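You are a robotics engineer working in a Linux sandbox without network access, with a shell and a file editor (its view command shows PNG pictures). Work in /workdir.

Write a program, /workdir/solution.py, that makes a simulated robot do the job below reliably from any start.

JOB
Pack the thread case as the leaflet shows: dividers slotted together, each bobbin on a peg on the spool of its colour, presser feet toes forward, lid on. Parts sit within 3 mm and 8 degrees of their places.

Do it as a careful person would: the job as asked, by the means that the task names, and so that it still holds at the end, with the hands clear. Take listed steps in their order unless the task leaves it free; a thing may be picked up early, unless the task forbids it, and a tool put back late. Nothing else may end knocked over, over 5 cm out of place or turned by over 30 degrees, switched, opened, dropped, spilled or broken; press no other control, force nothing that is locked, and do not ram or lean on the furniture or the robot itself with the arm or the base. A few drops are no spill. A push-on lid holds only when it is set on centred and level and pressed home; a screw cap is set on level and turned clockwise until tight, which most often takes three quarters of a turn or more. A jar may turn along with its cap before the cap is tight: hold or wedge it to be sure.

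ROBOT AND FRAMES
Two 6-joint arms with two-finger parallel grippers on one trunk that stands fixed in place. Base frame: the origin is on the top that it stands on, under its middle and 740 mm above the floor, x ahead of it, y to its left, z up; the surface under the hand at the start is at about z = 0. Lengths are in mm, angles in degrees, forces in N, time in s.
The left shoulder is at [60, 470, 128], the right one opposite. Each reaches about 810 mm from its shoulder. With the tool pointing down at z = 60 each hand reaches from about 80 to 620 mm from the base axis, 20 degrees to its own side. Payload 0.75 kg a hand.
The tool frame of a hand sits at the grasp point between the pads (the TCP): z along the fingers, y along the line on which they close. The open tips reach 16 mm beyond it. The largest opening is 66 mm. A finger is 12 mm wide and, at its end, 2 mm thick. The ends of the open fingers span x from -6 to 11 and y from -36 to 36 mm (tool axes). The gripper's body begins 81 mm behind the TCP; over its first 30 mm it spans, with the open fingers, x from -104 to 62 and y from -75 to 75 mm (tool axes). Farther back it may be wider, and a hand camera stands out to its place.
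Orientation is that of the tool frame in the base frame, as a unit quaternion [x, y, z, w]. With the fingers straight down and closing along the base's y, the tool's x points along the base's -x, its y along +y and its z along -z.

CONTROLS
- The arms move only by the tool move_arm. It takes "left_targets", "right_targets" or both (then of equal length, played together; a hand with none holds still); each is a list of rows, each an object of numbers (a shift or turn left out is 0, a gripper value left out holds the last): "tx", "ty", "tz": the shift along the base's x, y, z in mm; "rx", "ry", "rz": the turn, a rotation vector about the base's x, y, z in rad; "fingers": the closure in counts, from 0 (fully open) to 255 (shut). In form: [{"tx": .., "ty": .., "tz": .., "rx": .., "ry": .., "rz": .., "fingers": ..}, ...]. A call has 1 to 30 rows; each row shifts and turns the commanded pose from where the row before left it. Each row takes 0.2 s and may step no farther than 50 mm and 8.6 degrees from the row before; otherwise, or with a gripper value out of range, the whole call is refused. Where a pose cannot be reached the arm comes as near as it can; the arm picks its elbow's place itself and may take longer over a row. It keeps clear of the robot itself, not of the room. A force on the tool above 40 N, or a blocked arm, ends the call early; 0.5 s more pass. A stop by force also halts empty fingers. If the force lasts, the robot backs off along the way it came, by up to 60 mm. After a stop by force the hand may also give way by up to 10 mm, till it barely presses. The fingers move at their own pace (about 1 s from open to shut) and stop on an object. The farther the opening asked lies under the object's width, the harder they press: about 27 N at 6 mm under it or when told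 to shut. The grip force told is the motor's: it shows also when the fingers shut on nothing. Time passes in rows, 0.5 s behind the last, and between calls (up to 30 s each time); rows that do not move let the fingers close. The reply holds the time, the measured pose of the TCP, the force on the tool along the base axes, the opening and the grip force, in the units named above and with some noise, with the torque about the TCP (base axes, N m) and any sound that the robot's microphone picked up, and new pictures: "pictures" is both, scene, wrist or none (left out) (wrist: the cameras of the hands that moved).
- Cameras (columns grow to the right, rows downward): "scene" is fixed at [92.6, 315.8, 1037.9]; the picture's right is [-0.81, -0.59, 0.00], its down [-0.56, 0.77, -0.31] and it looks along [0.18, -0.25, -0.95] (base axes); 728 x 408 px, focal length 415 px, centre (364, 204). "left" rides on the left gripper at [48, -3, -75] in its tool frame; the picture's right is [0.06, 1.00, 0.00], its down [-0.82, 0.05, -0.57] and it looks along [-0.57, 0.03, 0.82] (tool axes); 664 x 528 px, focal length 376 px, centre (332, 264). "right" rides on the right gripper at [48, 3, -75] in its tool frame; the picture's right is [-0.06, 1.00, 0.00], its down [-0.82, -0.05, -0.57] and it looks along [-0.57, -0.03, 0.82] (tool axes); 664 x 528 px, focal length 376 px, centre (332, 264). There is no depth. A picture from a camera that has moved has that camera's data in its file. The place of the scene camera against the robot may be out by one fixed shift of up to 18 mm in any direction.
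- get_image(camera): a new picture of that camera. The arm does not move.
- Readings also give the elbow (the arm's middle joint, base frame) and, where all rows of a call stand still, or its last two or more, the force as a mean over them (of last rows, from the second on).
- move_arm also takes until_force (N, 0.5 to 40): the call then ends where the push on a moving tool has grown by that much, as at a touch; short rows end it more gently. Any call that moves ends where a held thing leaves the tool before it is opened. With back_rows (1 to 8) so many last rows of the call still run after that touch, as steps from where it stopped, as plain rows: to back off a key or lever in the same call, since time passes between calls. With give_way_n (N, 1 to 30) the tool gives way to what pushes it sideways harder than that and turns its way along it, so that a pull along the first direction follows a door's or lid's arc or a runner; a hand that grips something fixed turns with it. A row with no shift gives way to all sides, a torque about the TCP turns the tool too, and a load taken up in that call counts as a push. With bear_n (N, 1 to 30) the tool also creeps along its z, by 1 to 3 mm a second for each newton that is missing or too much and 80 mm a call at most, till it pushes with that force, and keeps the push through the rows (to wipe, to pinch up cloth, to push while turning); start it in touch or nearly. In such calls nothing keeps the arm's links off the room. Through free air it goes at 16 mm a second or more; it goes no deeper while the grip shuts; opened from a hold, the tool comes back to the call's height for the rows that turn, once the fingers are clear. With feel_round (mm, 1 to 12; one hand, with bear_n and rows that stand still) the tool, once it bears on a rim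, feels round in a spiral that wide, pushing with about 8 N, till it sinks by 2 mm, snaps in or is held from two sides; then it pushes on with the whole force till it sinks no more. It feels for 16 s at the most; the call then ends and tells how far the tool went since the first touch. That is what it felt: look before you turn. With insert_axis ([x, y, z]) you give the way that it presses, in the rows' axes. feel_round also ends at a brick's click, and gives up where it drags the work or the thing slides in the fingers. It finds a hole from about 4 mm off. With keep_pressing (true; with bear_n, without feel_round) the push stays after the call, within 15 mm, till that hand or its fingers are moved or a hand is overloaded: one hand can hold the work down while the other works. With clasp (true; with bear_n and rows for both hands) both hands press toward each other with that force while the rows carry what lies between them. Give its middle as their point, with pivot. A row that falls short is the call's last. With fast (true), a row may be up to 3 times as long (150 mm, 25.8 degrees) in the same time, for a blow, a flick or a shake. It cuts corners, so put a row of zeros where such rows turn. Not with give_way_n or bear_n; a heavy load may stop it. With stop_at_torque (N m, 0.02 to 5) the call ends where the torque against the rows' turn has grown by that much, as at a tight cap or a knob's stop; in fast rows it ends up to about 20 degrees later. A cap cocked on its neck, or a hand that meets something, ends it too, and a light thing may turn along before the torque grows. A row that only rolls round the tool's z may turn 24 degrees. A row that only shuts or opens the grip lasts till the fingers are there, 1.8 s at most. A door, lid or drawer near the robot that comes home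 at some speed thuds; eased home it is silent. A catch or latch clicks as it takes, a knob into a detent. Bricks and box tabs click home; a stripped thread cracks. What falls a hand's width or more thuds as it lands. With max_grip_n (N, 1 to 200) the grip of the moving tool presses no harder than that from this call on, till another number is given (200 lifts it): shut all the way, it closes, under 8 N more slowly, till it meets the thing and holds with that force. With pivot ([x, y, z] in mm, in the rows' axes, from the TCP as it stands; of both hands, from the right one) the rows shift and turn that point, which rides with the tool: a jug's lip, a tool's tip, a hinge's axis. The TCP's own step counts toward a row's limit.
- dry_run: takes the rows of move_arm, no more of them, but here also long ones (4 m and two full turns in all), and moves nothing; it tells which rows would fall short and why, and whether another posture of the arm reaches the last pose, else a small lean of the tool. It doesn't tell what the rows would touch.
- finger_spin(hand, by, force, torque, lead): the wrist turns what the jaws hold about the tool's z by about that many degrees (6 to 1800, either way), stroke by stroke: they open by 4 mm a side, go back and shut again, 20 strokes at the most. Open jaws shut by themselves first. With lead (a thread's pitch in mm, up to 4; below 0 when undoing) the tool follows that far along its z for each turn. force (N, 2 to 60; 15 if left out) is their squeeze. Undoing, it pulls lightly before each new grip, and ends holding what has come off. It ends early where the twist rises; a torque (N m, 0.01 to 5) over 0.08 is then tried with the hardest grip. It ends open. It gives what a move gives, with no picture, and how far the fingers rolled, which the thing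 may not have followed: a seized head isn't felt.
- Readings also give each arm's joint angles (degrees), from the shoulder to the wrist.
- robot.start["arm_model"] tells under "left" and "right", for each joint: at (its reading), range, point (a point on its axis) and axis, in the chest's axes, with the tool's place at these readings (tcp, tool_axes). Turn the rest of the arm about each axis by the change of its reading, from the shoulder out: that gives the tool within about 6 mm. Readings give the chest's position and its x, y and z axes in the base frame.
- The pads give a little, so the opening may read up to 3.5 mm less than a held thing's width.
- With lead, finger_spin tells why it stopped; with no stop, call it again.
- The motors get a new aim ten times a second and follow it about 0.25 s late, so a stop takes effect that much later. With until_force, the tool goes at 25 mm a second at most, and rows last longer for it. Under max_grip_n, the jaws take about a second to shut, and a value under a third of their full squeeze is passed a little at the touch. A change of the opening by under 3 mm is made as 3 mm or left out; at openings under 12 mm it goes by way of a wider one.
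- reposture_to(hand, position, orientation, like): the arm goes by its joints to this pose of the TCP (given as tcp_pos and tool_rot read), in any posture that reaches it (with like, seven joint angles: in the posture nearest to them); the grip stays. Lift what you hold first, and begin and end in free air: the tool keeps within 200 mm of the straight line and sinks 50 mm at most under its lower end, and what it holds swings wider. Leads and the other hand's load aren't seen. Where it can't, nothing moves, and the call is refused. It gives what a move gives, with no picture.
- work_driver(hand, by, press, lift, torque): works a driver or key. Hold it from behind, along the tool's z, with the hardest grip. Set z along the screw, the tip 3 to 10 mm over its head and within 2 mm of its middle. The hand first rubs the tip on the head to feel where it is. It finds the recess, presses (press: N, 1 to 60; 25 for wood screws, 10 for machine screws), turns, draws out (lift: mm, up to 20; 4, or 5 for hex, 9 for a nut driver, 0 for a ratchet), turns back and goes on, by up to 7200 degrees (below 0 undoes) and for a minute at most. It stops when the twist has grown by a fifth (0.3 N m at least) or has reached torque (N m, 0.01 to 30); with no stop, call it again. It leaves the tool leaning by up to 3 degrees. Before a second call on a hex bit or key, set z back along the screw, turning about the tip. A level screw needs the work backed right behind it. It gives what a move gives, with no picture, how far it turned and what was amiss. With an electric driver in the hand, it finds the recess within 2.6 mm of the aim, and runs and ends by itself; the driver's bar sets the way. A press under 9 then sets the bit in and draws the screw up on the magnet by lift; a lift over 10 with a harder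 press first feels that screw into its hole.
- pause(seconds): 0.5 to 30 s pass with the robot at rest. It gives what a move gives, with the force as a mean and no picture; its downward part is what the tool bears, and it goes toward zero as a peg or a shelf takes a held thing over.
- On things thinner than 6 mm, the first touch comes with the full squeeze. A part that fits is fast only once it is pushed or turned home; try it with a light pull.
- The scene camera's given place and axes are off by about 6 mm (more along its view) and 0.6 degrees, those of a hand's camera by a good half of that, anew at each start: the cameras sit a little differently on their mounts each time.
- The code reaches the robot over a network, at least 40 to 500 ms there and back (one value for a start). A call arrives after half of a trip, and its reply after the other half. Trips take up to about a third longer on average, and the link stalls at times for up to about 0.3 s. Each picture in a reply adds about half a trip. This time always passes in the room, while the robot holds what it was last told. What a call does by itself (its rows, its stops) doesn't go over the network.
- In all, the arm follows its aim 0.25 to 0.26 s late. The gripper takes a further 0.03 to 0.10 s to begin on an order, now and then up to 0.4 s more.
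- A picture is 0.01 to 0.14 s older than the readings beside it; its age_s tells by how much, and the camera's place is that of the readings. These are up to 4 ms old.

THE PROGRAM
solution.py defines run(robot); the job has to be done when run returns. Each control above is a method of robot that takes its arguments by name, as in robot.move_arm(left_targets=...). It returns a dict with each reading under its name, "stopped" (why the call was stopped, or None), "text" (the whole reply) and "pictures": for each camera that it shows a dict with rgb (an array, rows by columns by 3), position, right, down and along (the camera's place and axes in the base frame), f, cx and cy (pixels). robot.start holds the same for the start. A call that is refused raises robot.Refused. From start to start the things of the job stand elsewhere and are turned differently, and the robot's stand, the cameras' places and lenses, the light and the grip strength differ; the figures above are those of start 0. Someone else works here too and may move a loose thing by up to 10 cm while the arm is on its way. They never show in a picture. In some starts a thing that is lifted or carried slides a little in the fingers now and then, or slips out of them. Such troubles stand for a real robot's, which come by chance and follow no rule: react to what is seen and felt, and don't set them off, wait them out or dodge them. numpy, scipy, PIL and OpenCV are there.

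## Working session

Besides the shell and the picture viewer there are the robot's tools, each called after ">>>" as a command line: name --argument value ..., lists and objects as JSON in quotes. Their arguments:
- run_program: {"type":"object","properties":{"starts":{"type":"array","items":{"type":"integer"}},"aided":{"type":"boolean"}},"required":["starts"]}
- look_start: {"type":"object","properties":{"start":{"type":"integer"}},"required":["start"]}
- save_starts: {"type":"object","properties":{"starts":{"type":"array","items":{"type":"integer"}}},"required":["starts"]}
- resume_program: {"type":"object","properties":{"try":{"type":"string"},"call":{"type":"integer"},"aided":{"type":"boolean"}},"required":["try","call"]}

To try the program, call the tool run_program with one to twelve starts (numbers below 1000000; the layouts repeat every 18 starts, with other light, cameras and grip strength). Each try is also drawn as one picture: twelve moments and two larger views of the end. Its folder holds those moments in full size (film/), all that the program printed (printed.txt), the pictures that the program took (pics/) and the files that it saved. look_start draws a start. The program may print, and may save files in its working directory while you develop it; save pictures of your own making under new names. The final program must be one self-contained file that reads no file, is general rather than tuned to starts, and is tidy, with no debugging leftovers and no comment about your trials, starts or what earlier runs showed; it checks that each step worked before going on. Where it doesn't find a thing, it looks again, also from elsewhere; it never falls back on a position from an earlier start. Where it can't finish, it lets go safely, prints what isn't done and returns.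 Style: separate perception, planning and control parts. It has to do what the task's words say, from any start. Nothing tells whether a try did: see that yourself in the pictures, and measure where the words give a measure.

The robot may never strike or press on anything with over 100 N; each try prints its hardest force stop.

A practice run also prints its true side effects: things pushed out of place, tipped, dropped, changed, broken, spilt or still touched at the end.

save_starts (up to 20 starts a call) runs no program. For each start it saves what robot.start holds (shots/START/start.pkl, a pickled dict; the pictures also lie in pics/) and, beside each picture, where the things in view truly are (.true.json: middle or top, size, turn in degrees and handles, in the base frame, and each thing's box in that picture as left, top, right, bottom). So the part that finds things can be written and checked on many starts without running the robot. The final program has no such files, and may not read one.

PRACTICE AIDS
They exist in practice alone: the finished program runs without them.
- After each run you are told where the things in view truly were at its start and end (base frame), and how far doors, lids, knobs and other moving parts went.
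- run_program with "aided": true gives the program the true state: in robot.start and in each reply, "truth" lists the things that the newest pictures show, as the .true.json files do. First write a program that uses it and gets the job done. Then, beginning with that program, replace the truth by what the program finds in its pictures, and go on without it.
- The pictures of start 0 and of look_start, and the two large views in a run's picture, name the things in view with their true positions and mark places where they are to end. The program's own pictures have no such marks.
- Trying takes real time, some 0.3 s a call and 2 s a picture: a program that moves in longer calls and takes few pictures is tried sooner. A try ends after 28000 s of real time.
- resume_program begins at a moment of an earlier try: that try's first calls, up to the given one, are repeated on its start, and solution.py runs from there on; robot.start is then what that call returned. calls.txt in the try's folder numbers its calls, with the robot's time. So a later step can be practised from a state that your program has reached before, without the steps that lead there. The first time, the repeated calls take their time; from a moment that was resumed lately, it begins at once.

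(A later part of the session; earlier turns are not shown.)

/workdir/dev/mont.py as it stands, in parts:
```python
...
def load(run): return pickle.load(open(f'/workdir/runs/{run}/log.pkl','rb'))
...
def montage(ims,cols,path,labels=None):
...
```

```bash
cd /workdir/dev; cat p0_geom.py p1_arm.py p2_parts.py
```

```text
import itertools

import cv2
import numpy as np
from scipy import ndimage
from scipy.spatial.transform import Rotation


# ============================================================================
# Geometry
# ============================================================================

def spin(axis, degrees):
    """Rotation matrix about coordinate axis 0, 1 or 2."""
    c, s = np.cos(np.radians(degrees)), np.sin(np.radians(degrees))
    i, j = (axis + 1) % 3, (axis + 2) % 3
    m = np.eye(3)
    m[i, i], m[i, j], m[j, i], m[j, j] = c, -s, s, c
    return m


def pose(position=(0, 0, 0), rotation=None):
    t = np.eye(4)
    t[:3, 3] = position
    if rotation is not None:
        t[:3, :3] = rotation
    return t


def standing(x, y, z=0.0, yaw=0.0):
    return pose((x, y, z), spin(2, yaw))


def raised(t, height):
    return pose((0, 0, height)) @ t


def inverse(t):
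    return pose(-t[:3, :3].T @ t[:3, 3], t[:3, :3].T)


def apply(t, points):
    return np.asarray(points, float) @ t[:3, :3].T + t[:3, 3]


def nudge(step):
    """Pose of a step: shift in mm, then rotation vector in degrees."""
    return pose(step[:3], cv2.Rodrigues(np.radians(np.asarray(step[3:], float)))[0])


def step_of(t):
    return np.r_[t[:3, 3], Rotation.from_matrix(t[:3, :3]).as_rotvec(degrees=True)]


def carry_step(t):
    """Matrix that turns a small step in frame t into the same step in its parent frame."""
    r, m = t[:3, :3], np.zeros((6, 6))
    m[:3, :3] = m[3:, 3:] = r
    m[:3, 3:] = np.cross(t[:3, 3], r.T).T * np.pi / 180
    return m


def yaw_of(t):
    return float(np.degrees(np.arctan2(t[1, 0], t[0, 0])))


def tilt_of(t):
    return float(np.degrees(np.arccos(np.clip(t[2, 2], -1, 1))))


def unit(v):
    v = np.asarray(v, float)
    return v / np.maximum(np.linalg.norm(v, axis=-1, keepdims=True), 1e-9)


def wrap(degrees, period=360.0):
    return (degrees + period / 2) % period - period / 2


def lattice(spans, spacing):
    """Points all over the surface of a box ((x0, x1), (y0, y1), (z0, z1))."""
    spans = np.sort(spans)
    ticks = [np.linspace(a, b, int(np.ceil((b - a) / spacing)) + 1) for a, b in spans]
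    points = np.stack(np.meshgrid(*ticks), -1).reshape(-1, 3)
    return points[((points == spans[:, 0]) | (points == spans[:, 1])).any(1)]


class Shape:
    """A rigid body made of boxes and of cones that stand along its z axis.

    A box is ((x0, x1), (y0, y1), (z0, z1), colour[, pose]), a cone (z0, z1, r0, r1, colour).
    """

    def __init__(self, boxes=(), cones=()):
        spans = np.array([np.sort(b[:3]) for b in boxes], float).reshape(-1, 3, 2)
        frames = [(b[4] if len(b) > 4 else np.eye(4)) @ pose(s.mean(1)) for b, s in zip(boxes, spans)]
        self.frames = np.array(frames).reshape(-1, 4, 4)
        self.halves = (spans[:, :, 1] - spans[:, :, 0]) / 2
        self.cones = np.array([c[:4] for c in cones], float).reshape(-1, 4)
        self.colours = np.array([b[3] for b in boxes] + [c[4] for c in cones], float)
        corners = np.array([(i, j, k) for i in (-1, 1) for j in (-1, 1) for k in (-1, 1)])
        ring = np.array([(np.cos(a), np.sin(a)) for a in np.arange(16) * np.pi / 8])
        self.solids = [apply(f, corners * h) for f, h in zip(self.frames, self.halves)]
        self.solids += [np.vstack([np.c_[ring * r, np.full(16, z)] for z, r in (c[::2], c[1::2])]) for c in self.cones]
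        self.hull = np.vstack(self.solids)
        self.middle = (self.hull.min(0) + self.hull.max(0)) / 2
        self.radius = np.linalg.norm(self.hull - self.middle, axis=1).max()
        self.height = self.hull[:, 2].max()
        self.round = not boxes

    def cast(self, eye, rays):
        """First hit of each ray from the eye: distance in ray lengths, normal and colour."""
        depths, normals = [], []
        if len(self.halves):
            turn = self.frames[:, :3, :3]
            start = np.einsum('mij,mi->mj', turn, eye - self.frames[:, :3, 3])[:, None]
            way = rays @ turn + 1e-12
            reach = self.halves[:, None] * np.sign(way)
            enter, leave = (-reach - start) / way, (reach - start) / way
            face, near = enter.argmax(2), enter.max(2)
            depths.append(np.where((near < leave.min(2)) & (near > 0), near, np.inf))
            facing = -np.sign(np.take_along_axis(way, face[..., None], 2))
            normals.append(turn[np.arange(len(turn))[:, None], :, face] * facing)
        if len(self.cones):
            z0, z1, r0, r1 = self.cones.T[:, :, None]
            slope = (r1 - r0) / (z1 - z0)
            r_eye, r_way = r0 + slope * (eye[2] - z0), slope * rays[:, 2]
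            a = (rays[:, :2] ** 2).sum(1) - r_way ** 2 + 1e-12
            b = rays[:, :2] @ eye[:2] - r_eye * r_way
            square = b * b - a * (eye[:2] @ eye[:2] - r_eye ** 2)
            side = (-b - np.sqrt(np.abs(square))) / a
            z = eye[2] + side * rays[:, 2]
            side = np.where((square > 0) & (side > 0) & (z > z0) & (z < z1), side, np.inf)
            falling = rays[:, 2] < 0
            cap = (np.where(falling, z1, z0) - eye[2]) / (rays[:, 2] + 1e-12)
            on_cap = np.linalg.norm(eye[:2] + cap[..., None] * rays[:, :2], axis=2) < np.where(falling, r1, r0)
            cap = np.where(on_cap & (cap > 0), cap, np.inf)
            outward = unit(eye[:2] + np.minimum(side, 1e6)[..., None] * rays[:, :2])
            wall = unit(np.dstack([outward, np.broadcast_to(-slope, side.shape)]))
            depths.append(np.minimum(side, cap))
            normals.append(np.where((cap < side)[..., None], np.outer(np.where(falling, 1, -1), (0, 0, 1)), wall))
        depths, normals = np.vstack(depths), np.vstack(normals)
        first, each = depths.argmin(0), np.arange(len(rays))
        return depths[first, each], normals[first, each], self.colours[first]

    def edges(self, eye, spacing):
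        """Points along all edges and outlines as seen from the eye, their tangents and their solids."""
        found = []

        def line(a, b, solid):
            n = int(np.linalg.norm(b - a) / spacing + 0.5)
            share = (np.arange(n)[:, None] + 0.5) / max(n, 1)
            found.append(np.c_[a + share * (b - a), np.tile(unit(b - a), (n, 1)), np.full(n, solid)])

        for solid, (frame, half) in enumerate(zip(self.frames, self.halves)):
            seen = apply(inverse(frame), eye)
            for axis in np.flatnonzero(half > spacing / 4):
                for signs in ((-1, -1), (-1, 1), (1, -1), (1, 1)):
                    side = np.insert(signs, axis, 0)
                    if np.any(seen * side > half):
                        along = np.eye(3)[axis]
                        line(*apply(frame, [(side - along) * half, (side + along) * half]), solid)
        bearing, distance = np.arctan2(eye[1], eye[0]), np.hypot(eye[0], eye[1])
        for solid, (z0, z1, r0, r1) in enumerate(self.cones, len(self.halves)):
            for z, r in ((z0, r0), (z1, r1))[int(z1 - z0 < 0.5):]:
                a = np.linspace(0, 2 * np.pi, int(2 * np.pi * r / spacing) + 2)[1:]
                found.append(np.c_[r * np.cos(a), r * np.sin(a), a * 0 + z, -np.sin(a), np.cos(a), a * 0, a * 0 + solid])
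            graze = (r0 + (r1 - r0) / (z1 - z0) * (eye[2] - z0)) / max(distance, 1e-6)
            if abs(graze) < 1:
                for a in (bearing - np.arccos(graze), bearing + np.arccos(graze)):
                    line(*(np.array([r * np.cos(a), r * np.sin(a), z]) for z, r in ((z0, r0), (z1, r1))), solid)
        found = np.vstack(found)
        return found[:, :3], found[:, 3:6], found[:, 6].astype(int)


# ============================================================================
# The arm's kinematics
# ============================================================================

class Linkage:
    """Joint angles <-> tool pose, for an arm with a turning base, two links and a ball wrist."""

    UPPER, FORE, HAND = np.array([60.0, 0, 300]), 300.0, 199.7
    STRAIGHT = 11.3
    TOOL = np.array([[0, 0, 1.0], [0, 1, 0], [-1, 0, 0]])

    def __init__(self, start, side):
        model = start['arm_model'][side]
        self.shoulder = np.round(np.add(model['point'][1], start['chest position']))
        self.sense = np.sign(model['axis'][0][2])
        self.low, self.high = np.delete(model['range'], 2, 0).T

    def frames(self, q):
        """The tool's pose, and each joint's place and axis."""
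        s = self.sense
        upper = spin(2, s * q[0]) @ spin(1, q[1])
        fore = upper @ spin(1, q[2] - 90)
        bent = fore @ spin(0, s * q[3]) @ spin(1, q[4])
        elbow = self.shoulder + upper @ self.UPPER
        wrist = elbow + self.FORE * fore[:, 0]
        tool = pose(wrist + self.HAND * bent[:, 0], bent @ spin(0, s * q[5]) @ self.TOOL)
        places = np.array([self.shoulder, self.shoulder, elbow, wrist, wrist, wrist])
        axes = np.array([(0, 0, s), upper[:, 1], upper[:, 1], s * fore[:, 0], bent[:, 1], s * bent[:, 0]])
        return tool, places, axes

    def tool(self, q):
        return self.frames(q)[0]

    def slopes(self, q):
        """The tool's step in base axes for one degree of each joint."""
        tool, places, axes = self.frames(q)
        return np.vstack([np.cross(axes, tool[:3, 3] - places).T * np.pi / 180, axes.T])

    def loads(self, q):
        """The torques (N m) that the arm's own weight puts on its joints, roughly."""
        tool, places, axes = self.frames(q)
        masses = ((2, 0.8, 0.2 * places[1] + 0.8 * places[2]), (3, 0.8, 0.4 * places[2] + 0.6 * places[3]),
                  (6, 0.8, apply(tool, (-12, 0, -80))))
        return sum((np.arange(6) < joints) * (np.cross(centre - places, (0, 0, -9.81e-3 * mass)) * axes).sum(1)
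                   for joints, mass, centre in masses)

    def allows(self, q, bend):
        """Whether the joints are within their ranges, with the elbow bent by so much at least."""
        return ((q > self.low + 3) & (q < self.high - 3)).all(-1) & (q[..., 2] > self.STRAIGHT + bend)

    def angles(self, tools):
        """Joint angles for one or many tool poses; NaN where the wrist is beyond reach."""
        turn = tools[..., :3, :3] @ self.TOOL.T
        x, y, z = np.moveaxis(tools[..., :3, 3] - self.HAND * turn[..., 0] - self.shoulder, -1, 0)
        upper, lean = np.linalg.norm(self.UPPER), np.arctan2(self.UPPER[0], self.UPPER[2])
        fold = (x * x + y * y + z * z - upper ** 2 - self.FORE ** 2) / (2 * upper * self.FORE)
        bend = np.arccos(np.where(np.abs(fold) < 1, fold, np.nan))
        rise = np.arctan2(z, np.hypot(x, y)) + np.arctan2(self.FORE * np.sin(bend), upper + self.FORE * fold)
        bearing, dip = np.arctan2(y, x), bend - rise
        ca, sa, cd, sd = np.cos(bearing), np.sin(bearing), np.cos(dip), np.sin(dip)
        fore = np.stack([np.stack(row, -1) for row in
                         ((ca * cd, sa * cd, -sd), (-sa, ca, 0 * sa), (ca * sd, sa * sd, cd))], -2)
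        m, s = fore @ turn, self.sense
        return np.degrees(np.stack([s * bearing, np.pi / 2 - rise - lean, bend + lean,
                                    s * np.arctan2(m[..., 1, 0], -m[..., 2, 0]), np.arccos(np.clip(m[..., 0, 0], -1, 1)),
                                    s * np.arctan2(m[..., 0, 1], m[..., 0, 2])], -1))


# ============================================================================
# The parts of the kit (mm; each frame has its origin under the part's middle)
# ============================================================================

TABLE = (165, 158, 138)
WHITE, SILVER, BLACK, GOLD = (205, 203, 195), (170, 170, 165), (35, 35, 35), (190, 140, 20)
RED, TEAL, PURPLE = (150, 30, 35), (20, 115, 110), (95, 40, 130)
YELLOW, BLUE, GLASS = (205, 190, 120), (30, 65, 125), (135, 140, 125)
BEECH, OAK, WALNUT, FELT = (170, 138, 90), (140, 108, 70), (78, 50, 32), (52, 60, 54)

FLOOR, LEDGE, BAY, ROW, WALL = 7.0, 22.0, 67.0, 31.0, 33.5


def darker(colour, share):
    return tuple(np.multiply(colour, share))


def case_shape(hx=107.5, hy=68.5, ledge=22, lx=103.5, ly=64.5, top=29.5, ix=99.5, iy=60.5, floor=7, rib_top=28.5, rib_out=4.8,
               gap=2.9, rib=3.1, bay=33.5, py=0, pl=36, p0=4, p1=20):
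    boxes = [((-ix, ix), (-iy, iy), (0, floor), FELT), ((-pl, pl), (-hy - 0.5, -hy), (p0, p1), WHITE)]
    for s in (-1, 1):
        for x, y, z in ((hx, hy, (0, ledge)), (lx, ly, (ledge, top))):
            boxes += [((-x, x), (s * iy, s * y), z, WALNUT), ((s * ix, s * x), (-iy, iy), z, WALNUT)]
        for side in (-1, 1):
            span = np.array([side * gap, side * (gap + rib)])
            boxes.append(((s * ix, s * (ix - rib_out)), span + py, (floor, rib_top), WALNUT))
            boxes += [(span + x, (s * iy, s * (iy - rib_out)), (floor, rib_top), WALNUT) for x in (-bay, bay)]
    return Shape(boxes)


def lid_shape(hx=107.5, hy=68.5, top=74, bx=36, by=8, bz=98):
    return Shape([((-hx, hx), (-hy, hy), (0, top), GLASS), ((-bx, bx), (-by, by), (top, bz), BLACK)])


def rack_shape():
    spans = ((-54, -42.6), (-37.4, -2.6), (2.6, 37.4), (42.6, 54))
    return Shape([((-60, 60), (-56, 56), (0, 10), darker(OAK, 0.85))]
                 + [((x - 6.8, x + 6.8), y, (10, 17.7), OAK) for x in (-42, 42) for y in spans])


def divider_shape(whole, notched, pieces):
    half = pieces[-1][1]
    return Shape([((-half, half), (-2, 2), whole, BEECH)] + [(x, (-2, 2), notched, BEECH) for x in pieces])


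def spool_shape(colour):
    return Shape(cones=[(0, 2, 21.5, 21.5, darker(WHITE, 0.7)), (2, 51, 21, 21, colour), (51, 56, 21, 17.6, colour),
                        (56, 57.95, 13.7, 13.7, WHITE), (57.95, 58, 4.6, 4.6, darker(WHITE, 0.45))])


def peg_shape():
    return Shape(cones=[(0, 2.5, 2.6, 3.5, WHITE), (2.5, 16.1, 3.5, 3.5, WHITE), (16.1, 24.3, 10.5, 10.5, WHITE),
                        (24.3, 36, 2.6, 2.6, WHITE), (36, 38, 2.6, 1.6, WHITE)])


def bobbin_shape(colour):
    return Shape(cones=[(0, 1, 12.5, 12.5, colour), (1, 10, 11.2, 11.2, colour), (10, 10.95, 12.5, 12.5, colour),
                        (10.95, 11, 3, 3, darker(colour, 0.25))])


def oil_shape(r=21, z1=44, r2=18, z2=51, r3=10, z3=55, rc=9, zc=63, rn=4.2, rt=2):
    return Shape(cones=[(0, z1, r, r, YELLOW), (z1, z2, r, r2, YELLOW), (z2, z3, r2, r3, YELLOW), (z3, zc, rc, rc, WHITE),
                        (zc, 78, rn, rt, RED)])


def tin_shape(r=22.5, z1=36, rl=23, z2=44, rt=22, z3=45):
    return Shape(cones=[(0, z1, r, r, BLUE), (z1, z2, rl, rl, SILVER), (z2, z3, rl, rt, SILVER)])


def block_shape():
    boxes = [((-29.5, 29.5), (-23, 23), (0, 28.2), OAK), ((-26, 26), (-19, 19), (28.2, 28.3), darker(OAK, 0.55))]
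    for s in (-1, 1):
        boxes.append(((-29.5, 29.5), (s * 18.9, s * 23), (28.2, 38), OAK))
        boxes += [((s * a, s * b), (-18.9, 18.9), (28.2, 38), OAK) for a, b in ((6.9, 12.1), (25.9, 29.5))]
    return Shape(boxes)


def foot_shape(colour):
    """The toes point along -y."""
    boxes = [((-6, 6), (-1, 18), (0, 3.8), colour), ((-3.85, 3.85), (0, 10.8), (3.8, 23.5), colour)]
    boxes += [((-3.85, 3.85), y, (23.5, 38), colour) for y in ((0, 3.2), (7.6, 10.8))]
    for x in ((-6, -1.1), (1.1, 6)):
        boxes += [(x, (-11, -1), (0, 3.8), colour), (x, (-8, 0), (0, 3.8), colour, pose((0, -11, 0), spin(0, -28)))]
    return Shape(boxes)


class Grip:
    """Where the pads press on a part, along which of its axes they close, and how wide it is there."""

    def __init__(self, point, axis, width, cost=0.0):
        self.point, self.axis, self.width, self.cost = np.array(point, float), axis, width, cost


class Kind:
    """A sort of part: its shape, its symmetry, the ways it can lie and the ways to hold it."""

    def __init__(self, shape, folds=1, tumbles=(), grips=(), force=15.0, depth=0.0):
        self.shape, self.grips, self.force, self.depth = shape, grips, force, depth
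        self.turns = np.array([standing(0, 0, 0, yaw) for yaw in np.arange(0, 360, 15 if shape.round else 360 / folds)])
        self.rests = [np.eye(4)]
        for axis, angle in tumbles:
            turn = spin(axis, angle)
            self.rests.append(pose(np.r_[-(turn @ shape.middle)[:2], -(shape.hull @ turn[2]).min()], turn))
        self.skin = lattice(np.c_[shape.hull.min(0), shape.hull.max(0)], 15) if shape.radius > 50 else shape.hull


def divider_kind(shape, offsets):
    grips = [Grip((s * x, 0, 14), 1, 4, x / 40) for x in offsets for s in ((-1, 1) if x else (1,))]
    return Kind(shape, 2, [(0, 90), (0, 180)], grips, force=25, depth=24)


def spool_kind(colour):
    return Kind(spool_shape(colour), 1, [(1, 90), (1, 180)], [Grip((0, 0, 38), 1, 42), Grip((0, 0, 46), 1, 42, 0.6)], depth=24)


def bobbin_kind(colour):
    return Kind(bobbin_shape(colour), 1, [(1, 90)], [Grip((0, 0, 4), 1, 25), Grip((0, 0, 6.5), 1, 25, 0.5)], depth=14)


def foot_kind(colour):
    grips = [Grip((0, 5.4, z), axis, width, cost) for z, cost in ((20, 0), (27, 0.3), (33, 0.8))
             for axis, width in ((0, 7.7), (1, 10.8))]
    return Kind(foot_shape(colour), 1, [(1, 93), (1, -93), (0, -101), (0, 119)], grips, depth=10)


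CASE = Kind(case_shape())
RACK = Kind(rack_shape(), 2)
BOBBIN_STRIP = Kind(Shape([((-85, 85), (-26, 26), (0, 12), BEECH)]), 2)
PEG_STRIP = Kind(Shape([((-88, 88), (-25, 25), (0, 26), BEECH)]), 2)
LONG_DIVIDER = divider_kind(divider_shape((0, 11.5), (11.5, 24), ((-98.5, -36.1), (-30.9, 30.9), (36.1, 98.5))), (0, 18, 55, 78))
SHORT_DIVIDER = divider_kind(divider_shape((12.5, 24), (0, 12.5), ((-59.5, -2.6), (2.6, 59.5))), (16, 25, 42))
SPOOLS = {'red': spool_kind(RED), 'teal': spool_kind(TEAL), 'purple': spool_kind(PURPLE)}
BOBBINS = {'red': bobbin_kind(RED), 'teal': bobbin_kind(TEAL), 'purple': bobbin_kind(PURPLE)}
FEET = {'gold': foot_kind(GOLD), 'white': foot_kind(WHITE), 'black': foot_kind(BLACK)}
PEG = Kind(peg_shape(), 1, [(1, 66), (1, 90), (1, 120)], [Grip((0, 0, 22), 1, 21), Grip((0, 0, 24), 1, 21, 0.5)], depth=16)
OIL = Kind(oil_shape(), 1, [(1, 90)], [Grip((0, 0, 35), 1, 42), Grip((0, 0, 41), 1, 42, 0.6)], force=10, depth=24)
TIN = Kind(tin_shape(), 1, [(1, 90), (1, 180)], [Grip((0, 0, 32), 1, 45), Grip((0, 0, 39), 1, 46, 0.6)], depth=24)
BLOCK = Kind(block_shape(), 2, [(0, 90), (1, 90), (0, 180)],
             [Grip((0, 0, 31), 1, 46), Grip((0, 0, 31), 0, 59, 0.4), Grip((0, 0, 34), 0, 59, 0.8)], force=20, depth=24)
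LID = Kind(lid_shape(), 2, (), [Grip((0, 0, 83), 1, 16)], force=27, depth=68)
```

```bash
cd /workdir/dev; cat p3_edges.py p4_belief.py p7_hand.py
```

```text
# ============================================================================
# Perception: fitting a shape to the edges in a picture
# ============================================================================

class View:
    """One picture, with the part of it that the robot's own fingers leave free."""

    def __init__(self, picture):
        self.rgb = cv2.GaussianBlur(picture['rgb'].astype(np.float32), (0, 0), 0.6)
        self.f = picture['f']
        self.centre = np.array([picture['cx'], picture['cy']]) - 0.5
        self.told = pose(picture['position'], Rotation.from_matrix(
            np.array([picture['right'], picture['down'], picture['along']]).T).as_matrix())
        self.free = np.zeros(self.rgb.shape[:2], np.uint8)
        self.free[2:-2, 2:-2] = 1

    def project(self, points):
        return points[..., :2] / np.maximum(points[..., 2:], 1e-3) * self.f + self.centre

    def rays(self, pixels):
        flat = (np.asarray(pixels, float) - self.centre) / self.f
        return np.concatenate([flat, np.ones_like(flat[..., :1])], -1)

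    def read(self, image, pixels):
        grid = np.asarray(pixels, np.float32).reshape(len(pixels), -1, 2)
        values = cv2.remap(image, grid, None, cv2.INTER_LINEAR, borderMode=cv2.BORDER_REPLICATE)
        return values.reshape(np.shape(pixels)[:-1] + image.shape[2:])

    def shows(self, points):
        return (self.read(self.free, self.project(points)) > 0) & (points[..., 2] > 20)

    def across(self, points, tangents):
        """Unit vectors in the picture across the edges through these points."""
        way = unit(self.project(points + 0.1 * tangents) - self.project(points))
        return np.c_[-way[:, 1], way[:, 0]]


def cast_all(bodies, rays):
    """Depth, normal and colour of the first body (shape, pose in the camera) that each ray meets."""
    depth, normal = np.full(len(rays), np.inf), np.zeros((len(rays), 3))
    colour = np.tile(np.array(TABLE, float), (len(rays), 1))
    ways = unit(rays)
    for shape, t in bodies:
        near = np.flatnonzero(np.linalg.norm(np.cross(ways, apply(t, shape.middle)), axis=1) < shape.radius)
        if len(near):
            d, n, c = shape.cast(inverse(t)[:3, 3], rays[near] @ t[:3, :3])
            first = d < depth[near]
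            depth[near[first]], normal[near[first]], colour[near[first]] = d[first], n[first] @ t[:3, :3].T, c[first]
    return depth, normal, colour


def shaded(colour, normal, up):
    """Log colour of a surface that is lit from above; a zero normal is the table's."""
    lift = np.where(normal.any(1), normal @ up, 1.0)
    return np.log(colour * (0.66 + 0.34 * lift[:, None]) + 8)


def visible_edges(view, shape, t, others, up, most=320):
    """Points on the shape's visible edges, their tangents and the change of colour across them."""
    spacing = max(3.5 * np.linalg.norm(apply(t, shape.middle)) / view.f, shape.radius / 40)
    points, tangents, _ = shape.edges(inverse(t)[:3, 3], spacing)
    keep = view.shows(apply(t, points))
    if keep.sum() < 3:
        return points[:0], points[:0], points[:0]
    points, tangents = points[keep], tangents[keep]
    seen, bodies = apply(t, points), [(shape, t)] + others
    keep = cast_all(bodies, seen / seen[:, 2:])[0] > seen[:, 2] - 0.15
    points, tangents, seen = points[keep], tangents[keep], seen[keep]
    pixels, across = view.project(seen), view.across(seen, tangents @ t[:3, :3].T)
    (_, n0, c0), (_, n1, c1) = (cast_all(bodies, view.rays(pixels + s * across)) for s in (-1.2, 1.2))
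    change = shaded(c1, n1, up) - shaded(c0, n0, up)
    keep = np.flatnonzero((np.linalg.norm(change, axis=1) > 0.1) | (n0.any(1) != n1.any(1)))
    keep = keep[np.unique(np.round(pixels[keep] / 1.5), axis=0, return_index=True)[1]]
    keep = np.sort(keep)[np.linspace(0, len(keep) - 1, min(most, len(keep))).astype(int)]
    return points[keep], tangents[keep], change[keep]


def edge_candidates(view, pixels, across, change, reach):
    """For each point, where edges cross its normal and how much each looks like the expected one."""
    offsets = np.arange(-reach - 3, reach + 4)
    along = np.c_[across[:, 1], -across[:, 0]]
    lines = pixels[:, None] + offsets[:, None] * across[:, None]
    profile = sum(view.read(view.rgb, lines + s * along[:, None]) for s in (-1.3, 0, 1.3)) / 3
    slope = np.linalg.norm(profile[:, 3:-1] - profile[:, 1:-3], axis=2)
    before, here, after = slope[:, :-2], slope[:, 1:-1], slope[:, 2:]
    where = offsets[3:-3] + 0.5 * (after - before) / np.maximum(2 * here - before - after, 1e-3)
    logs = np.log(np.maximum(profile, 0) + 8)
    step = logs[:, 5:-1] - logs[:, 1:-5]
    light, wanted_light = step.mean(2), change.mean(1)[:, None]
    hue, wanted_hue = step - light[..., None], (change - wanted_light)[:, None]
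    misfit = ((light - wanted_light) / (0.15 + 0.5 * np.abs(wanted_light))) ** 2 \
        + ((hue - wanted_hue) ** 2).sum(2) / (0.07 + 0.45 * np.linalg.norm(wanted_hue, axis=2)) ** 2
    size = (step ** 2).sum(2)
    weight = size / (size + 0.08 ** 2) * (0.12 + 0.88 * np.exp(-misfit / 2))
    weight *= (here >= before) & (here > after) & (view.read(view.free, lines[:, 3:-3]) > 0)
    best = np.argsort(-weight, axis=1)[:, :2 + reach // 5]
    weight = np.take_along_axis(weight, best, 1)
    return np.where(weight > 0, np.take_along_axis(where, best, 1), 1e3), weight


def edge_slopes(view, t, points, across):
    """How far each edge point moves across its edge, in pixels, for a step of the body."""
    seen = apply(t, points)
    pull = np.c_[across, -(across * seen[:, :2]).sum(1) / seen[:, 2]] * view.f / seen[:, 2:] @ t[:3, :3]
    return np.c_[pull, np.cross(points, pull) * np.pi / 180]


def align_edges(slopes, where, weight, mean, cov, spread):
    """The most likely step of the body, from many starts; with its information and its match."""
    stray, worth = 0.1, 0.2
    firm = np.linalg.inv(cov)

    def closeness(steps, width):
        return weight * np.exp(-0.5 * ((where - (steps @ slopes.T)[..., None]) / width) ** 2)

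    def merit(steps, width):
        return (np.log1p(closeness(steps, width).max(2) / stray).sum(1) * worth
                - 0.5 * np.einsum('hi,ij,hj->h', steps - mean, firm, steps - mean))

    steps, widths = np.zeros((1, 6)), [1.5, 1.0, 0.7, 0.7]
    if spread > 1.5:
        wide = max(spread / 3.5, 1.5)
        tries = mean + 1.2 * np.random.default_rng(0).normal(size=(400, 6)) @ np.linalg.cholesky(cov).T
        steps = np.vstack([steps, tries[np.argsort(-merit(tries, wide))[:20]]])
        widths = list(np.geomspace(wide, 0.8, 9))
    for width in widths:
        share = closeness(steps, width)
        share /= share.sum(2, keepdims=True) + stray
        gain = worth / (0.6 * width) ** 2
        information = gain * (slopes.T * share.sum(2)[:, None]) @ slopes
        pull = gain * (share * where).sum(2) @ slopes
        steps = np.linalg.solve(information + firm, (pull + firm @ mean)[..., None])[..., 0]
    best = merit(steps, 0.9).argmax()
    return steps[best], information[best], pull[best], closeness(steps[best:best + 1], 1.0).max(2).mean()


class Fit:
    """A body's pose in the camera, what the picture alone tells about a step from it, and the match."""

    def __init__(self, t, information, pull, match, count):
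        self.pose, self.information, self.pull, self.match, self.count = t, information, pull, match, count


def fit_edges(view, edges_at, guess, cov):
    """Fits a body to the picture. edges_at(pose) gives its visible edges, cov the guess's doubt."""
    t, cov = guess, cov + np.eye(6) * 1e-4
    for attempt in range(4):
        points, tangents, change = edges_at(t)
        if len(points) < 8:
            return None
        seen = apply(t, points)
        across = view.across(seen, tangents @ t[:3, :3].T)
        slopes = edge_slopes(view, t, points, across)
        if attempt == 0:
            spread = np.sqrt(np.percentile(np.einsum('ni,ij,nj->n', slopes, cov, slopes), 80))
        where, weight = edge_candidates(view, view.project(seen), across, change, int(min(3 * spread + 4, 70)))
        step, information, pull, match = align_edges(slopes, where, weight, step_of(inverse(t) @ guess), cov, spread)
        t = t @ nudge(step)
        moved = np.abs(slopes @ step).max()
        if moved < 2.5 and spread < 8:
            break
        spread = min(spread, moved) / 5
    return Fit(t, information, pull - information @ step, match, len(points))


def finger_outline(gap, side):
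    """Corners of one finger's outline in the tool frame: outer edge, tip, inner edge."""
    corners = np.array([(12.87, 19.14, -23.45), (4.93, 1.5, 16), (4.93, 0, 16), (-4.93, 0, 16), (-26.6, 6, -43.45)])
    return (corners + (0, gap / 2, 0)) * (1, side, 1)


def hide_fingers(view, mount, gap):
    """Takes the fingers out of the view's free part."""
    hidden = np.zeros_like(view.free)
    for side in (-1, 1):
        c = view.project(apply(inverse(mount), finger_outline(gap, side)))
        outer, inner = c[1] + unit(c[0] - c[1]) * 900, c[3] + unit(c[4] - c[3]) * 900
        outline = [c[1], c[2], c[3], inner, (outer[0], inner[1]), outer]
        cv2.fillPoly(hidden, [np.round(outline).astype(np.int32)], 1)
        if gap < 36:
            base = view.project(apply(inverse(mount), [(30, side * (gap / 2 + 9), -48), (30, side * 99, -48)]))
            cv2.fillPoly(hidden, [np.round([base[0], base[1], (base[1, 0], 999), (base[0, 0], 999)]).astype(np.int32)], 1)
    view.free[cv2.dilate(hidden, np.ones((7, 7), np.uint8)) > 0] = 0


def finger_edges(gap):
    """Points on the fingers' outline, their tangents and the change of colour across them."""
    points, tangents = [], []
    for side in (-1, 1):
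        c = finger_outline(gap, side)
        for a, b, shares in ((c[0], c[1], (0.3, 0.96, 24)), (c[2], c[3], (0.12, 0.88, 12)), (c[3], c[4], (0.04, 0.8, 24))):
            points += list(a + np.linspace(*shares)[:, None] * (b - a))
            tangents += [unit(b - a) * side] * shares[2]
    return np.array(points), np.array(tangents), np.full((len(points), 3), 1.3)


# ============================================================================
# Perception: one Kalman filter over the arms' errors, the cameras and all things
# ============================================================================

class Frame:
    """A pose in a parent frame (None is the base), whose doubt the filter keeps."""

    def __init__(self, parent, local):
        self.parent, self.local = parent, local

    def link(self):
        """The pose in the parent, and how it steps with this frame's unknowns."""
        return self.local, np.eye(6)

    def correct(self, step):
        self.local = self.local @ nudge(step)

    @property
    def pose(self):
        return self.local if self.parent is None else self.parent.pose @ self.local


class Tool(Frame):
    """Where the fingers truly are: the motors' readings with fixed, load-bound and passing errors."""

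    FIXED = (0.6, 0.5, 0.6, 1.5, 2.5, 2.5)
    SAG = (0.001, 0.03, 0.05, 0.3, 0.4, 0.001)
    PASSING = np.array([0.05, 0.06, 0.08, 0.1, 0.1, 0.1])
    DOUBT = np.r_[FIXED, SAG, PASSING, 1, 0.5, 1]

    def __init__(self, linkage, q):
        self.parent, self.linkage, self.q = None, linkage, q
        self.errors = np.r_[np.zeros(18), 3, 0, 0]
        self.correct(0)

    def error_at(self, q):
        return self.errors[:6] + self.errors[6:12] * self.linkage.loads(q) + self.errors[12:18]

    def pose_at(self, q):
        return self.linkage.tool(q + self.error_at(q)) @ pose(self.errors[18:])

    def angles(self, tools):
        """The readings at which the fingers are truly at these poses."""
        q = self.linkage.angles(tools @ pose(-self.errors[18:]))
        return q - self.error_at(q - self.errors[:6] if q.ndim == 1 else self.q)

    def link(self):
        joints = np.kron(np.eye(2), self.local[:3, :3].T) @ self.linkage.slopes(self.q + self.error_at(self.q))
        return self.local, np.hstack([joints, joints * self.linkage.loads(self.q), joints, np.eye(6, 3)])

    def correct(self, step):
        self.errors = self.errors + step
        self.local = self.pose_at(self.q)


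class Belief:
    """The joint doubt about all frames."""

    PICTURE_FLOOR = np.diag([0.12, 0.12, 0.2, 0.12, 0.12, 0.08]) ** 2

    def __init__(self):
        self.cov, self.slots = np.zeros((0, 0)), {}

    def add(self, frame, doubt):
        n = len(self.cov)
        self.slots[frame] = slice(n, n + len(doubt))
        self.cov = np.pad(self.cov, (0, len(doubt)))
        self.loosen(frame, doubt)
        return frame

    def loosen(self, frame, doubt):
        slot = self.slots[frame]
        self.cov[slot, slot] += np.diag(np.square(doubt))

    def in_base(self, frame):
        if frame is None:
            return np.eye(4), np.zeros((6, len(self.cov)))
        (t, slopes), (local, own) = self.in_base(frame.parent), frame.link()
        slopes = carry_step(inverse(local)) @ slopes
        slopes[:, self.slots[frame]] += own
        return t @ local, slopes

    def between(self, a, b):
        """The pose of b in a, and how it steps with all unknowns."""
        (ta, slopes_a), (tb, slopes_b) = self.in_base(a), self.in_base(b)
        t = inverse(ta) @ tb
        return t, slopes_b - carry_step(inverse(t)) @ slopes_a

    def guess(self, a, b):
        t, slopes = self.between(a, b)
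        return t, slopes @ self.cov @ slopes.T

    def observe(self, a, b, fit):
        """Takes in a measured pose of b in a."""
        blur = np.linalg.inv(np.eye(6) + fit.information @ self.PICTURE_FLOOR)
        information, pull = blur @ fit.information, blur @ fit.pull
        total = np.zeros(len(self.cov))
        for _ in range(3):
            t, slopes = self.between(a, b)
            shared = self.cov @ slopes.T
            gain = shared @ np.linalg.inv(np.eye(6) + information @ slopes @ shared)
            step = gain @ (pull - information @ (step_of(inverse(fit.pose) @ t) - slopes @ total)) - total
            total += step
            for frame, slot in self.slots.items():
                frame.correct(step[slot])
        self.cov -= gain @ information @ shared.T
        self.cov = (self.cov + self.cov.T) / 2

    def attach(self, frame, parent, local=None, kept=(1,) * 6, doubt=(0,) * 6):
        """Hangs a frame on a new parent, where it is or at a given pose; only kept axes keep their doubt."""
        t, slopes = self.between(parent, frame)
        if local is not None:
            slopes = np.kron(np.eye(2), local[:3, :3].T @ t[:3, :3]) @ slopes
        slopes = slopes * np.array(kept)[:, None]
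        slot, shared = self.slots[frame], slopes @ self.cov
        self.cov[slot], self.cov[:, slot] = shared, shared.T
        self.cov[slot, slot] = shared @ slopes.T
        frame.parent, frame.local = parent, t if local is None else local
        self.loosen(frame, doubt)

    def moved(self, tool, q):
        """New readings: the passing errors fade with the way that each joint went."""
        kept = np.exp(-np.abs(q - tool.q) / 4 - 0.3 * (np.abs(q - tool.q).max() > 0.15))
        rows = np.arange(len(self.cov))[self.slots[tool]][12:18]
        self.cov[rows] *= kept[:, None]
        self.cov[:, rows] *= kept
        self.cov[rows, rows] += (1 - kept ** 2) * tool.PASSING ** 2
        tool.q = q
        tool.correct(np.r_[np.zeros(12), (kept - 1) * tool.errors[12:18], np.zeros(3)])


# ============================================================================
# Control: one arm with its gripper and camera
# ============================================================================

class Setback(Exception):
    """A step did not work out; the caller looks again and tries anew."""


class Hand:
    """Moves one arm by its joints, making up for their droop and friction."""

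    WIDEST = 65.9
    PLAY = np.array([0.33, 0.2, 0.39, 0.17, 0.13, 0.28])
    PLAY_BY_LOAD = np.array([0, 0.07, 0, 0, 0, 0])
    DROOP_BY_LOAD = np.zeros(6)

    def __init__(self, robot, side, belief):
        self.robot, self.side, self.belief = robot, side, belief
        self.linkage = Linkage(robot.start, side)
        self.sign = 1 if side == 'left' else -1
        self.tool = belief.add(Tool(self.linkage, self.angles_in(robot.start)), Tool.DOUBT)
        mount = pose((49, -2.7 * self.sign, -72.8), spin(0, -2.41 * self.sign) @ spin(1, -35.03) @ spin(2, 90 - 4.2 * self.sign))
        self.camera = belief.add(Frame(self.tool, mount), (3, 3, 5.5, 0.25, 0.25, 0.25))
        self.droop, self.aim, self.held = np.zeros(6), None, None
        self.read(robot.start)

    def angles_in(self, reply):
        """The joint angles, from the joints' and the tool's readings together."""
        told = pose(reply[self.side + '_tcp_pos'], Rotation.from_quat(reply[self.side + '_tool_rot']).as_matrix())
        q = np.delete(reply[self.side + '_joint angles'], 2)
        tool, slopes = self.linkage.tool(q), self.linkage.slopes(q)
        miss = np.r_[told[:3, 3] - tool[:3, 3], step_of(pose(rotation=told[:3, :3] @ tool[:3, :3].T))[3:]]
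        return q + np.linalg.solve(slopes.T @ slopes + 6 * np.eye(6), slopes.T @ miss)

    def read(self, reply):
        self.belief.moved(self.tool, self.angles_in(reply))
        self.gap = reply[self.side + '_finger_gap']
        self.picture = (reply.get('pictures') or {}).get(self.side)

    def anchor(self):
        """Gives the arm a command that is known exactly, right where it stands."""
        self.aim = self.tool.q - self.droop_at(self.tool.q)
        tool = self.linkage.tool(self.aim)
        self.read(self.robot.reposture_to(hand=self.side, position=tool[:3, 3].tolist(),
                                          orientation=Rotation.from_matrix(tool[:3, :3]).as_quat().tolist(),
                                          like=np.insert(self.tool.q, 2, 0).tolist()))

    def droop_at(self, q):
        return self.droop + self.DROOP_BY_LOAD * self.linkage.loads(q)

    def aim_for(self, q, lead):
        aim = q - self.droop_at(q) + lead * (self.PLAY + self.PLAY_BY_LOAD * np.abs(self.linkage.loads(q)))
        aim[2] = max(aim[2], Linkage.STRAIGHT + 5)
        return aim

    def rows_between(self, aims):
        tools = [self.linkage.tool(aim) for aim in aims]
        return np.array([np.r_[b[:3, 3] - a[:3, 3], Rotation.from_matrix(b[:3, :3] @ a[:3, :3].T).as_rotvec()]
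                         for a, b in zip(tools, tools[1:])])

    def follow(self, path, gap=None, picture=False, free=True):
        """Goes through a list of joint readings. Only a free move teaches the arm its droop."""
        if self.aim is None:
            self.anchor()
        rows, last, lead = [], self.tool.q, np.zeros(6)
        for q in path:
            lead = np.clip(lead + (q - last) / 0.12, -1, 1)
            start, end = self.aim_for(last, lead), self.aim_for(q, lead)
            for count in itertools.count(max(1, int(np.abs(q - last).max() / 9))):
                leg = self.rows_between([self.aim] + list(np.linspace(start, end, count + 1)[1:]))
                if np.linalg.norm(leg[:, :3], axis=1).max() < 45 and np.linalg.norm(leg[:, 3:], axis=1).max() < 0.145:
                    break
            rows += [dict(zip(('tx', 'ty', 'tz', 'rx', 'ry', 'rz'), row.tolist())) for row in leg]
            last, self.aim = q, end
        if gap is not None:
            rows[0]['fingers'] = self.counts(gap)
        self.send(rows + [{}], picture)
        if free:
            self.droop += (self.tool.q - last) * (0.25 + 0.6 * np.abs(lead))

    def send(self, rows, picture=False, **options):
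        for first in range(0, len(rows), 30):
            wanted = 'wrist' if picture and first + 30 >= len(rows) else 'none'
            reply = self.robot.move_arm(**{self.side + '_targets': rows[first:first + 30]}, pictures=wanted, **options)
            self.read(reply)
            if reply['stopped'] or 'out of reach' in reply['text']:
                self.aim = None
                raise Setback(f'the {self.side} arm stopped: {reply["stopped"] or "out of reach"}')

    def line(self, goal, spacing):
        """Joint readings along the straight way to a pose of the fingers."""
        start = self.tool.pose
        step = step_of(inverse(start) @ goal)
        count = int(max(np.linalg.norm(step[:3]), 4 * np.linalg.norm(step[3:])) / spacing) + 1
        path = [self.tool.angles(start @ nudge(step * share)) for share in np.arange(1, count + 1) / count]
        if not self.linkage.allows(np.array(path), 8).all():
            raise Setback(f'the {self.side} arm does not reach')
        return path

    def glide(self, goal, spacing=12, **options):
        self.follow(self.line(goal, spacing), **options)

    def counts(self, gap):
        return float(np.clip(255 * (1 - gap / self.WIDEST), 0, 255))

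    def open(self, gap, picture=False):
        self.send([{'fingers': self.counts(gap)}, {}], picture)

    def shut(self, force, picture=False):
        self.send([{'fingers': 255}, {}], picture, max_grip_n=force)

    def snap(self):
        self.picture = self.robot.get_image(camera=self.side)['pictures'][self.side]
```

```bash
cd /workdir/dev; cat core.py build.py mont.py dimfit.py x_survey.py t5.py; ls ../runs ../shots/0 ../shots/0/pics
```

```text
# dev loader: executes the parts in order into this namespace
import glob,os
for _f in sorted(glob.glob('/workdir/dev/p[0-9]_*.py')):
    exec(compile(open(_f).read(),_f,'exec'))
# usage: build.py [tail ...]  -> writes ../solution.py (parts + optional dev tails)
import glob,sys
src=''.join(open(f).read() for f in sorted(glob.glob('/workdir/dev/p[0-9]_*.py')))
for t in sys.argv[1:]: src+='\n\n'+open(f'/workdir/dev/{t}.py').read()
compile(src,'solution.py','exec')
open('/workdir/solution.py','w').write(src); print(len(src.splitlines()),'lines')
import pickle,sys,numpy as np,cv2
def load(run): return pickle.load(open(f'/workdir/runs/{run}/log.pkl','rb'))
def pic(r):
    p=r['pictures']
    for k in ('left','right','scene'):
        if k in p: return p[k]
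def montage(ims,cols,path,labels=None):
    h=max(i.shape[0] for i in ims); w=max(i.shape[1] for i in ims)
    rows=(len(ims)+cols-1)//cols
    out=np.zeros((rows*h,cols*w,3),np.uint8)
    for k,i in enumerate(ims):
        y,x=(k//cols)*h,(k%cols)*w
        out[y:y+i.shape[0],x:x+i.shape[1]]=i
        if labels: cv2.putText(out,str(labels[k]),(x+3,y+14),0,0.45,(255,255,0),1)
    cv2.imwrite(path,out[:,:,::-1])
def zoom(im,box,k,rot=False):
    x0,y0,x1,y1=box
    c=cv2.resize(im[y0:y1,x0:x1],None,fx=k,fy=k,interpolation=cv2.INTER_CUBIC)
    return np.ascontiguousarray(c[::-1,::-1]) if rot else c
from core import *
import pickle, inspect, time
from mont import *
np.set_printoptions(suppress=True,linewidth=200,precision=2)
_p,_cams,_nom=pickle.load(open('/workdir/dev/fing.pkl','rb'))
def mount(start,side): return pose((0,0,-3.45))@_nom[side]@nudge(_cams[(start%18,side)])
def toolpose(r,s): return pose(r[s+'_tcp_pos'],Rotation.from_quat(r[s+'_tool_rot']).as_matrix())
def getview(r,start):
    side=[k for k in r['pictures'] if k!='scene'][0] if 'cmd' not in r else r['cmd'][0]
    v=View(r['pictures'][side]); m=mount(start,side); hide_fingers(v,m,r[side+'_finger_gap'])
    v.cam=toolpose(r,side)@m; v.side=side; v.mount=m; v.q=np.delete(r[side+'_joint angles'],2); v.tool=toolpose(r,side)
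    return v
def loose_cov(v,t,mm=5,deg=2.5):
    G=carry_step(inverse(t)@inverse(v.mount)@pose((0,0,-150)))
    return G@np.diag([mm]*3+[deg]*3)**2@G.T
def draw(v,shape,t,others=(),k=1,box=None,gamma=.7,up=None):
    im=(255*(np.clip(v.rgb,0,255)/255)**gamma).astype(np.uint8)
    P,_,_=visible_edges(v,shape,t,list(others),t[:3,2] if up is None else up,most=900); px=v.project(apply(t,P))
    if box=='auto':
        c=v.project(apply(t,shape.middle)); h=int(shape.radius/apply(t,shape.middle)[2]*v.f*1.1); k=k/(2*h); box=(c[0]-h,c[1]-h,c[0]+h,c[1]+h)
    if box is None: box=(0,0,im.shape[1],im.shape[0])
    M=np.array([[k,0,-box[0]*k],[0,k,-box[1]*k]],float)
    im=cv2.warpAffine(im,M,(int(round((box[2]-box[0])*k)),int(round((box[3]-box[1])*k))),flags=cv2.INTER_CUBIC)
    for p in (px-box[:2])*k: cv2.circle(im,(int(p[0]*16),int(p[1]*16)),10,(0,255,255),-1,cv2.LINE_AA,4)
    return np.ascontiguousarray(im[::-1,::-1])
def remap_points(s0,s1,P):
    # move edge points of s0 along with their solids to s1
    out=P.copy(); best=np.full(len(P),1e9)
    for f0,h0,f1,h1 in zip(s0.frames,s0.halves,s1.frames,s1.halves):
        l=apply(inverse(f0),P); d=np.abs(l)-h0; e=np.sort(np.abs(d),1)[:,1]+np.maximum(d.max(1),0)
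        m=e<best-1e-6; out[m]=apply(f1,l[m]/h0*h1); best[m]=e[m]
    for c0,c1 in zip(s0.cones,s1.cones):
        u=(P[:,2]-c0[0])/(c0[1]-c0[0]); r=np.hypot(P[:,0],P[:,1]); e=np.abs(r-(c0[2]+u*(c0[3]-c0[2])))+np.maximum(np.abs(u-.5)-.5,0)*(c0[1]-c0[0])
        m=e<best-1e-6; k=(c1[2]+u*(c1[3]-c1[2]))/np.maximum(r,1e-6); out[m]=np.c_[P[:,0]*k,P[:,1]*k,c1[0]+u*(c1[1]-c1[0])][m]; best[m]=e[m]
    return out
def dimfit(builder,items,free,rounds=6,sig=1.5,dims=None,covs=None):
    d={k:float(v.default) for k,v in inspect.signature(builder).parameters.items() if isinstance(v.default,(int,float))}
    if dims: d.update(dims)
    d0=dict(d); n=len(free)
    for it in range(rounds):
        s0=builder(**d); alts=[builder(**{**d,k:d[k]+.01}) for k in free]
        H=np.eye(n)/sig**2; b=np.array([d0[k]-d[k] for k in free])/sig**2; back=[]; ms=[]
        for it_ in items:
            v,t=it_[:2]
            P,Tn,ch=visible_edges(v,s0,t,[],t[:3,2],most=700); seen=apply(t,P); ac=v.across(seen,Tn@t[:3,:3].T)
            J=edge_slopes(v,t,P,ac); D=np.stack([(J[:,:3]*(remap_points(s0,a,P)-P)/.01).sum(1) for a in alts],1)
            wh,wt=edge_candidates(v,v.project(seen),ac,ch,6); width=max(.7,2.5*.7**it)
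            sh=wt*np.exp(-.5*(wh/width)**2); ms.append((wt*np.exp(-.5*wh**2)).max(1).mean()); sh/=sh.sum(1,keepdims=True)+.1
            c=sh.sum(1); y=(sh*wh).sum(1)
            A=(J.T*c)@J+np.eye(6)*1e-2; B=(J.T*c)@D; g=J.T@y
            if len(it_)>2: Pi=np.linalg.inv(it_[3]); A=A+Pi; g=g+Pi@step_of(inverse(t)@it_[2])
            Ai=np.linalg.inv(A); H+=(D.T*c)@D-B.T@Ai@B; b+=D.T@y-B.T@Ai@g; back.append((Ai,B,g))
        x=np.linalg.solve(H,b)
        for k,dx in zip(free,x): d[k]+=dx
        for it_,(Ai,B,g) in zip(items,back): it_[1]=it_[1]@nudge(Ai@(g-B@x))
    print('match',np.round(np.mean(ms),3),{k:round(float(d[k]),2) for k in free},'sd',np.sqrt(np.diag(np.linalg.inv(H))))
    return d
import pickle,time
def heading(x,y,z,yaw=0,pitch=0): return pose((x,y,z),spin(2,yaw)@spin(1,180-pitch))
def run(robot):
    B=Belief(); H=[Hand(robot,s,B) for s in ('left','right')]; LOG=[]; MV=[]
    send0=Hand.send
    def go(h,T,pic=False,tag=''):
        q=h.tool.angles(T); q0=h.tool.q.copy(); t=time.time()
        h.follow([q],picture=pic); MV.append((h.side,q0,q,h.aim.copy(),h.tool.q.copy()))
        if pic: LOG.append(dict(side=h.side,q=h.tool.q,gap=h.gap,picture=h.picture,tag=tag))

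    def park(h): go(h,heading(250,h.sign*560,280,h.sign*25))
    for h in H:
        q=h.tool.q.copy(); h.anchor()
        go(h,raised(h.tool.pose,40)); park(h)
    r=robot.get_image(camera='scene'); LOG.append(dict(side='scene',picture=r['pictures']['scene'],truth=r.get('truth')))
    for h in H:
        y=250 if h.sign>0 else -215
        for x,pitch in ((85,0),(250,0),(415,0),(490,18)):
            go(h,heading(x,y,327,0,pitch),True,'survey')
        for T in (heading(400,h.sign*60,190,-h.sign*40,20),heading(300,0,170,h.sign*30),heading(200,h.sign*220,170,-h.sign*120),heading(380,h.sign*330,190,h.sign*70,0)):
            go(h,T); go(h,T); go(h,raised(T,-15),True,'near')
        go(h,heading(300,h.sign*400,280)); park(h)
    pickle.dump((robot.start,LOG,MV),open('log.pkl','wb'))
from dimfit import *
import sys
shape=case_shape()
def qread(link,r,side,mode):
    qa=link.angles(toolpose(r,side)); qj=np.delete(r[side+'_joint angles'],2)
    if mode=='tcp': return qa
    if mode=='joint': return qj
    J=link.slopes(qa); Wt=J.T@np.diag([1/.1]*3+[1/.08]*3)**2@J; Wj=np.eye(6)/.04**2
    return np.linalg.solve(Wt+Wj,Wt@qa+Wj@qj)
def runit(start,mode,fits=None):
    st=pickle.load(open(f'../shots/{start}/start.pkl','rb')); L=load(f'006_start{start}')
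    T=[t for t in L[1]['truth'] if t['name']=='thread case'][0]
    B=Belief(); table=B.add(Frame(None,np.eye(4)),[.001,.001,1,.05,.05,.001]); case=B.add(Frame(table,standing(*T['centre'][:2],0,T['yaw'])),[5,5,.05,.02,.02,2])
    H={}
    for side,y in (('left',-2.7),('right',2.7)):
        link=Linkage(st,side); tool=B.add(Tool(link,qread(link,st,side,mode)),Tool.DOUBT); v=View(st['pictures'][side])
        cam=B.add(Frame(tool,pose((49,y,-72.8),_nomR[side])),[3,3,5.5,.25,.25,.25]); H[side]=link,tool,cam
        f=fit_edges(v,lambda t:finger_edges(65.9),*B.guess(cam,tool)); B.observe(cam,tool,f)
    out={}; inn=[]; items=[]
    for i,r in enumerate(L):
        side=r['cmd'][0]; link,tool,cam=H[side]; B.moved(tool,qread(link,r,side,mode))
        if r['tag']!='cal': continue
        g,cov=B.guess(cam,case)
        if fits is None:
            v=View(r['pictures'][side]); hide_fingers(v,cam.local,65.9)
            f=fit_edges(v,lambda t:visible_edges(v,shape,t,[],t[:3,2]),g,cov*2); out[i]=f; items.append([v,f.pose,g,cov])
        else: f=fits[i]
        B.observe(cam,case,f); inn.append(np.r_[step_of(inverse(g)@B.guess(cam,case)[0]),np.sqrt(np.diag(cov)),f.match,side=='left'])
    inn=np.array(inn); late=np.r_[6:36,42:72]
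    print(start,mode,'innov',inn[late,:6].std(0),'pred',inn[late,6:12].mean(0),'match',inn[:,12].mean())
    if fits is None:
        print(inn[:4]); print(step_of(case.pose),step_of(table.pose))
        for side in H: print(H[side][1].errors, np.sqrt(np.diag(B.cov)[B.slots[H[side][1]]])[:6])
        pickle.dump(items,open(f'/tmp/items{start}.pkl','wb'))
    return out
import dimfit
_nomR={s:dimfit._nom[s][:3,:3] for s in dimfit._nom}
if __name__=='__main__':
  for start in (0,4):
    fits=runit(start,'both')
    for m in ('tcp','joint'): runit(start,m,fits)
../runs:
002_start1
003_start0
004_start0
005_start0
006_start0
006_start4
007_start0
008_start1
008_start10
008_start11
008_start13
008_start14
008_start16
008_start3
008_start5
008_start6
008_start7
009_start3
010_start3

../shots/0:
pics
start.pkl

../shots/0/pics:
000_left.json
000_left.png
000_left.true.json
000_right.json
000_right.png
000_right.true.json
000_scene.json
000_scene.png
000_scene.true.json
```

View /workdir/start0/pics/000_scene.png

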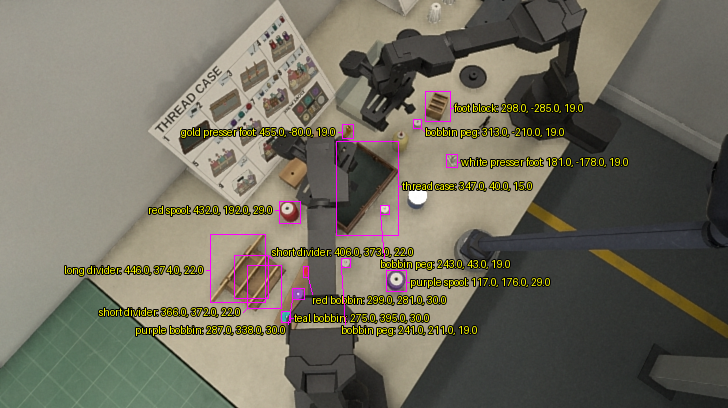

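```bash
cd /workdir/dev; cat > /tmp/v1.py <<'E'
from mont import *
st,LOG,MV=load('008_start13')
print([(e['side'],e.get('tag')) for e in LOG])
ims=[cv2.resize(e['picture']['rgb'][::-1,::-1],None,fx=.6,fy=.6,interpolation=cv2.INTER_AREA) for e in LOG if e.get('tag')=='survey']
montage([ims[i] for i in (3,7,2,6,1,5,0,4)],2,'/workdir/v/a.png')
cv2.imwrite('/workdir/v/b.png',cv2.resize(LOG[0]['picture']['rgb'][:,:,::-1],None,fx=1.7,fy=1.7,interpolation=cv2.INTER_CUBIC))
print(LOG[0]['truth'][:3])
E
PYTHONPATH=. python /tmp/v1.py
```

```text
Traceback (most recent call last):
  File "/tmp/v1.py", line 1, in <module>
    from mont import *
  File "/workdir/dev/mont.py", line 1, in <module>
    import pickle,sys,numpy as np,cv2
ModuleNotFoundError: No module named 'cv2'
```

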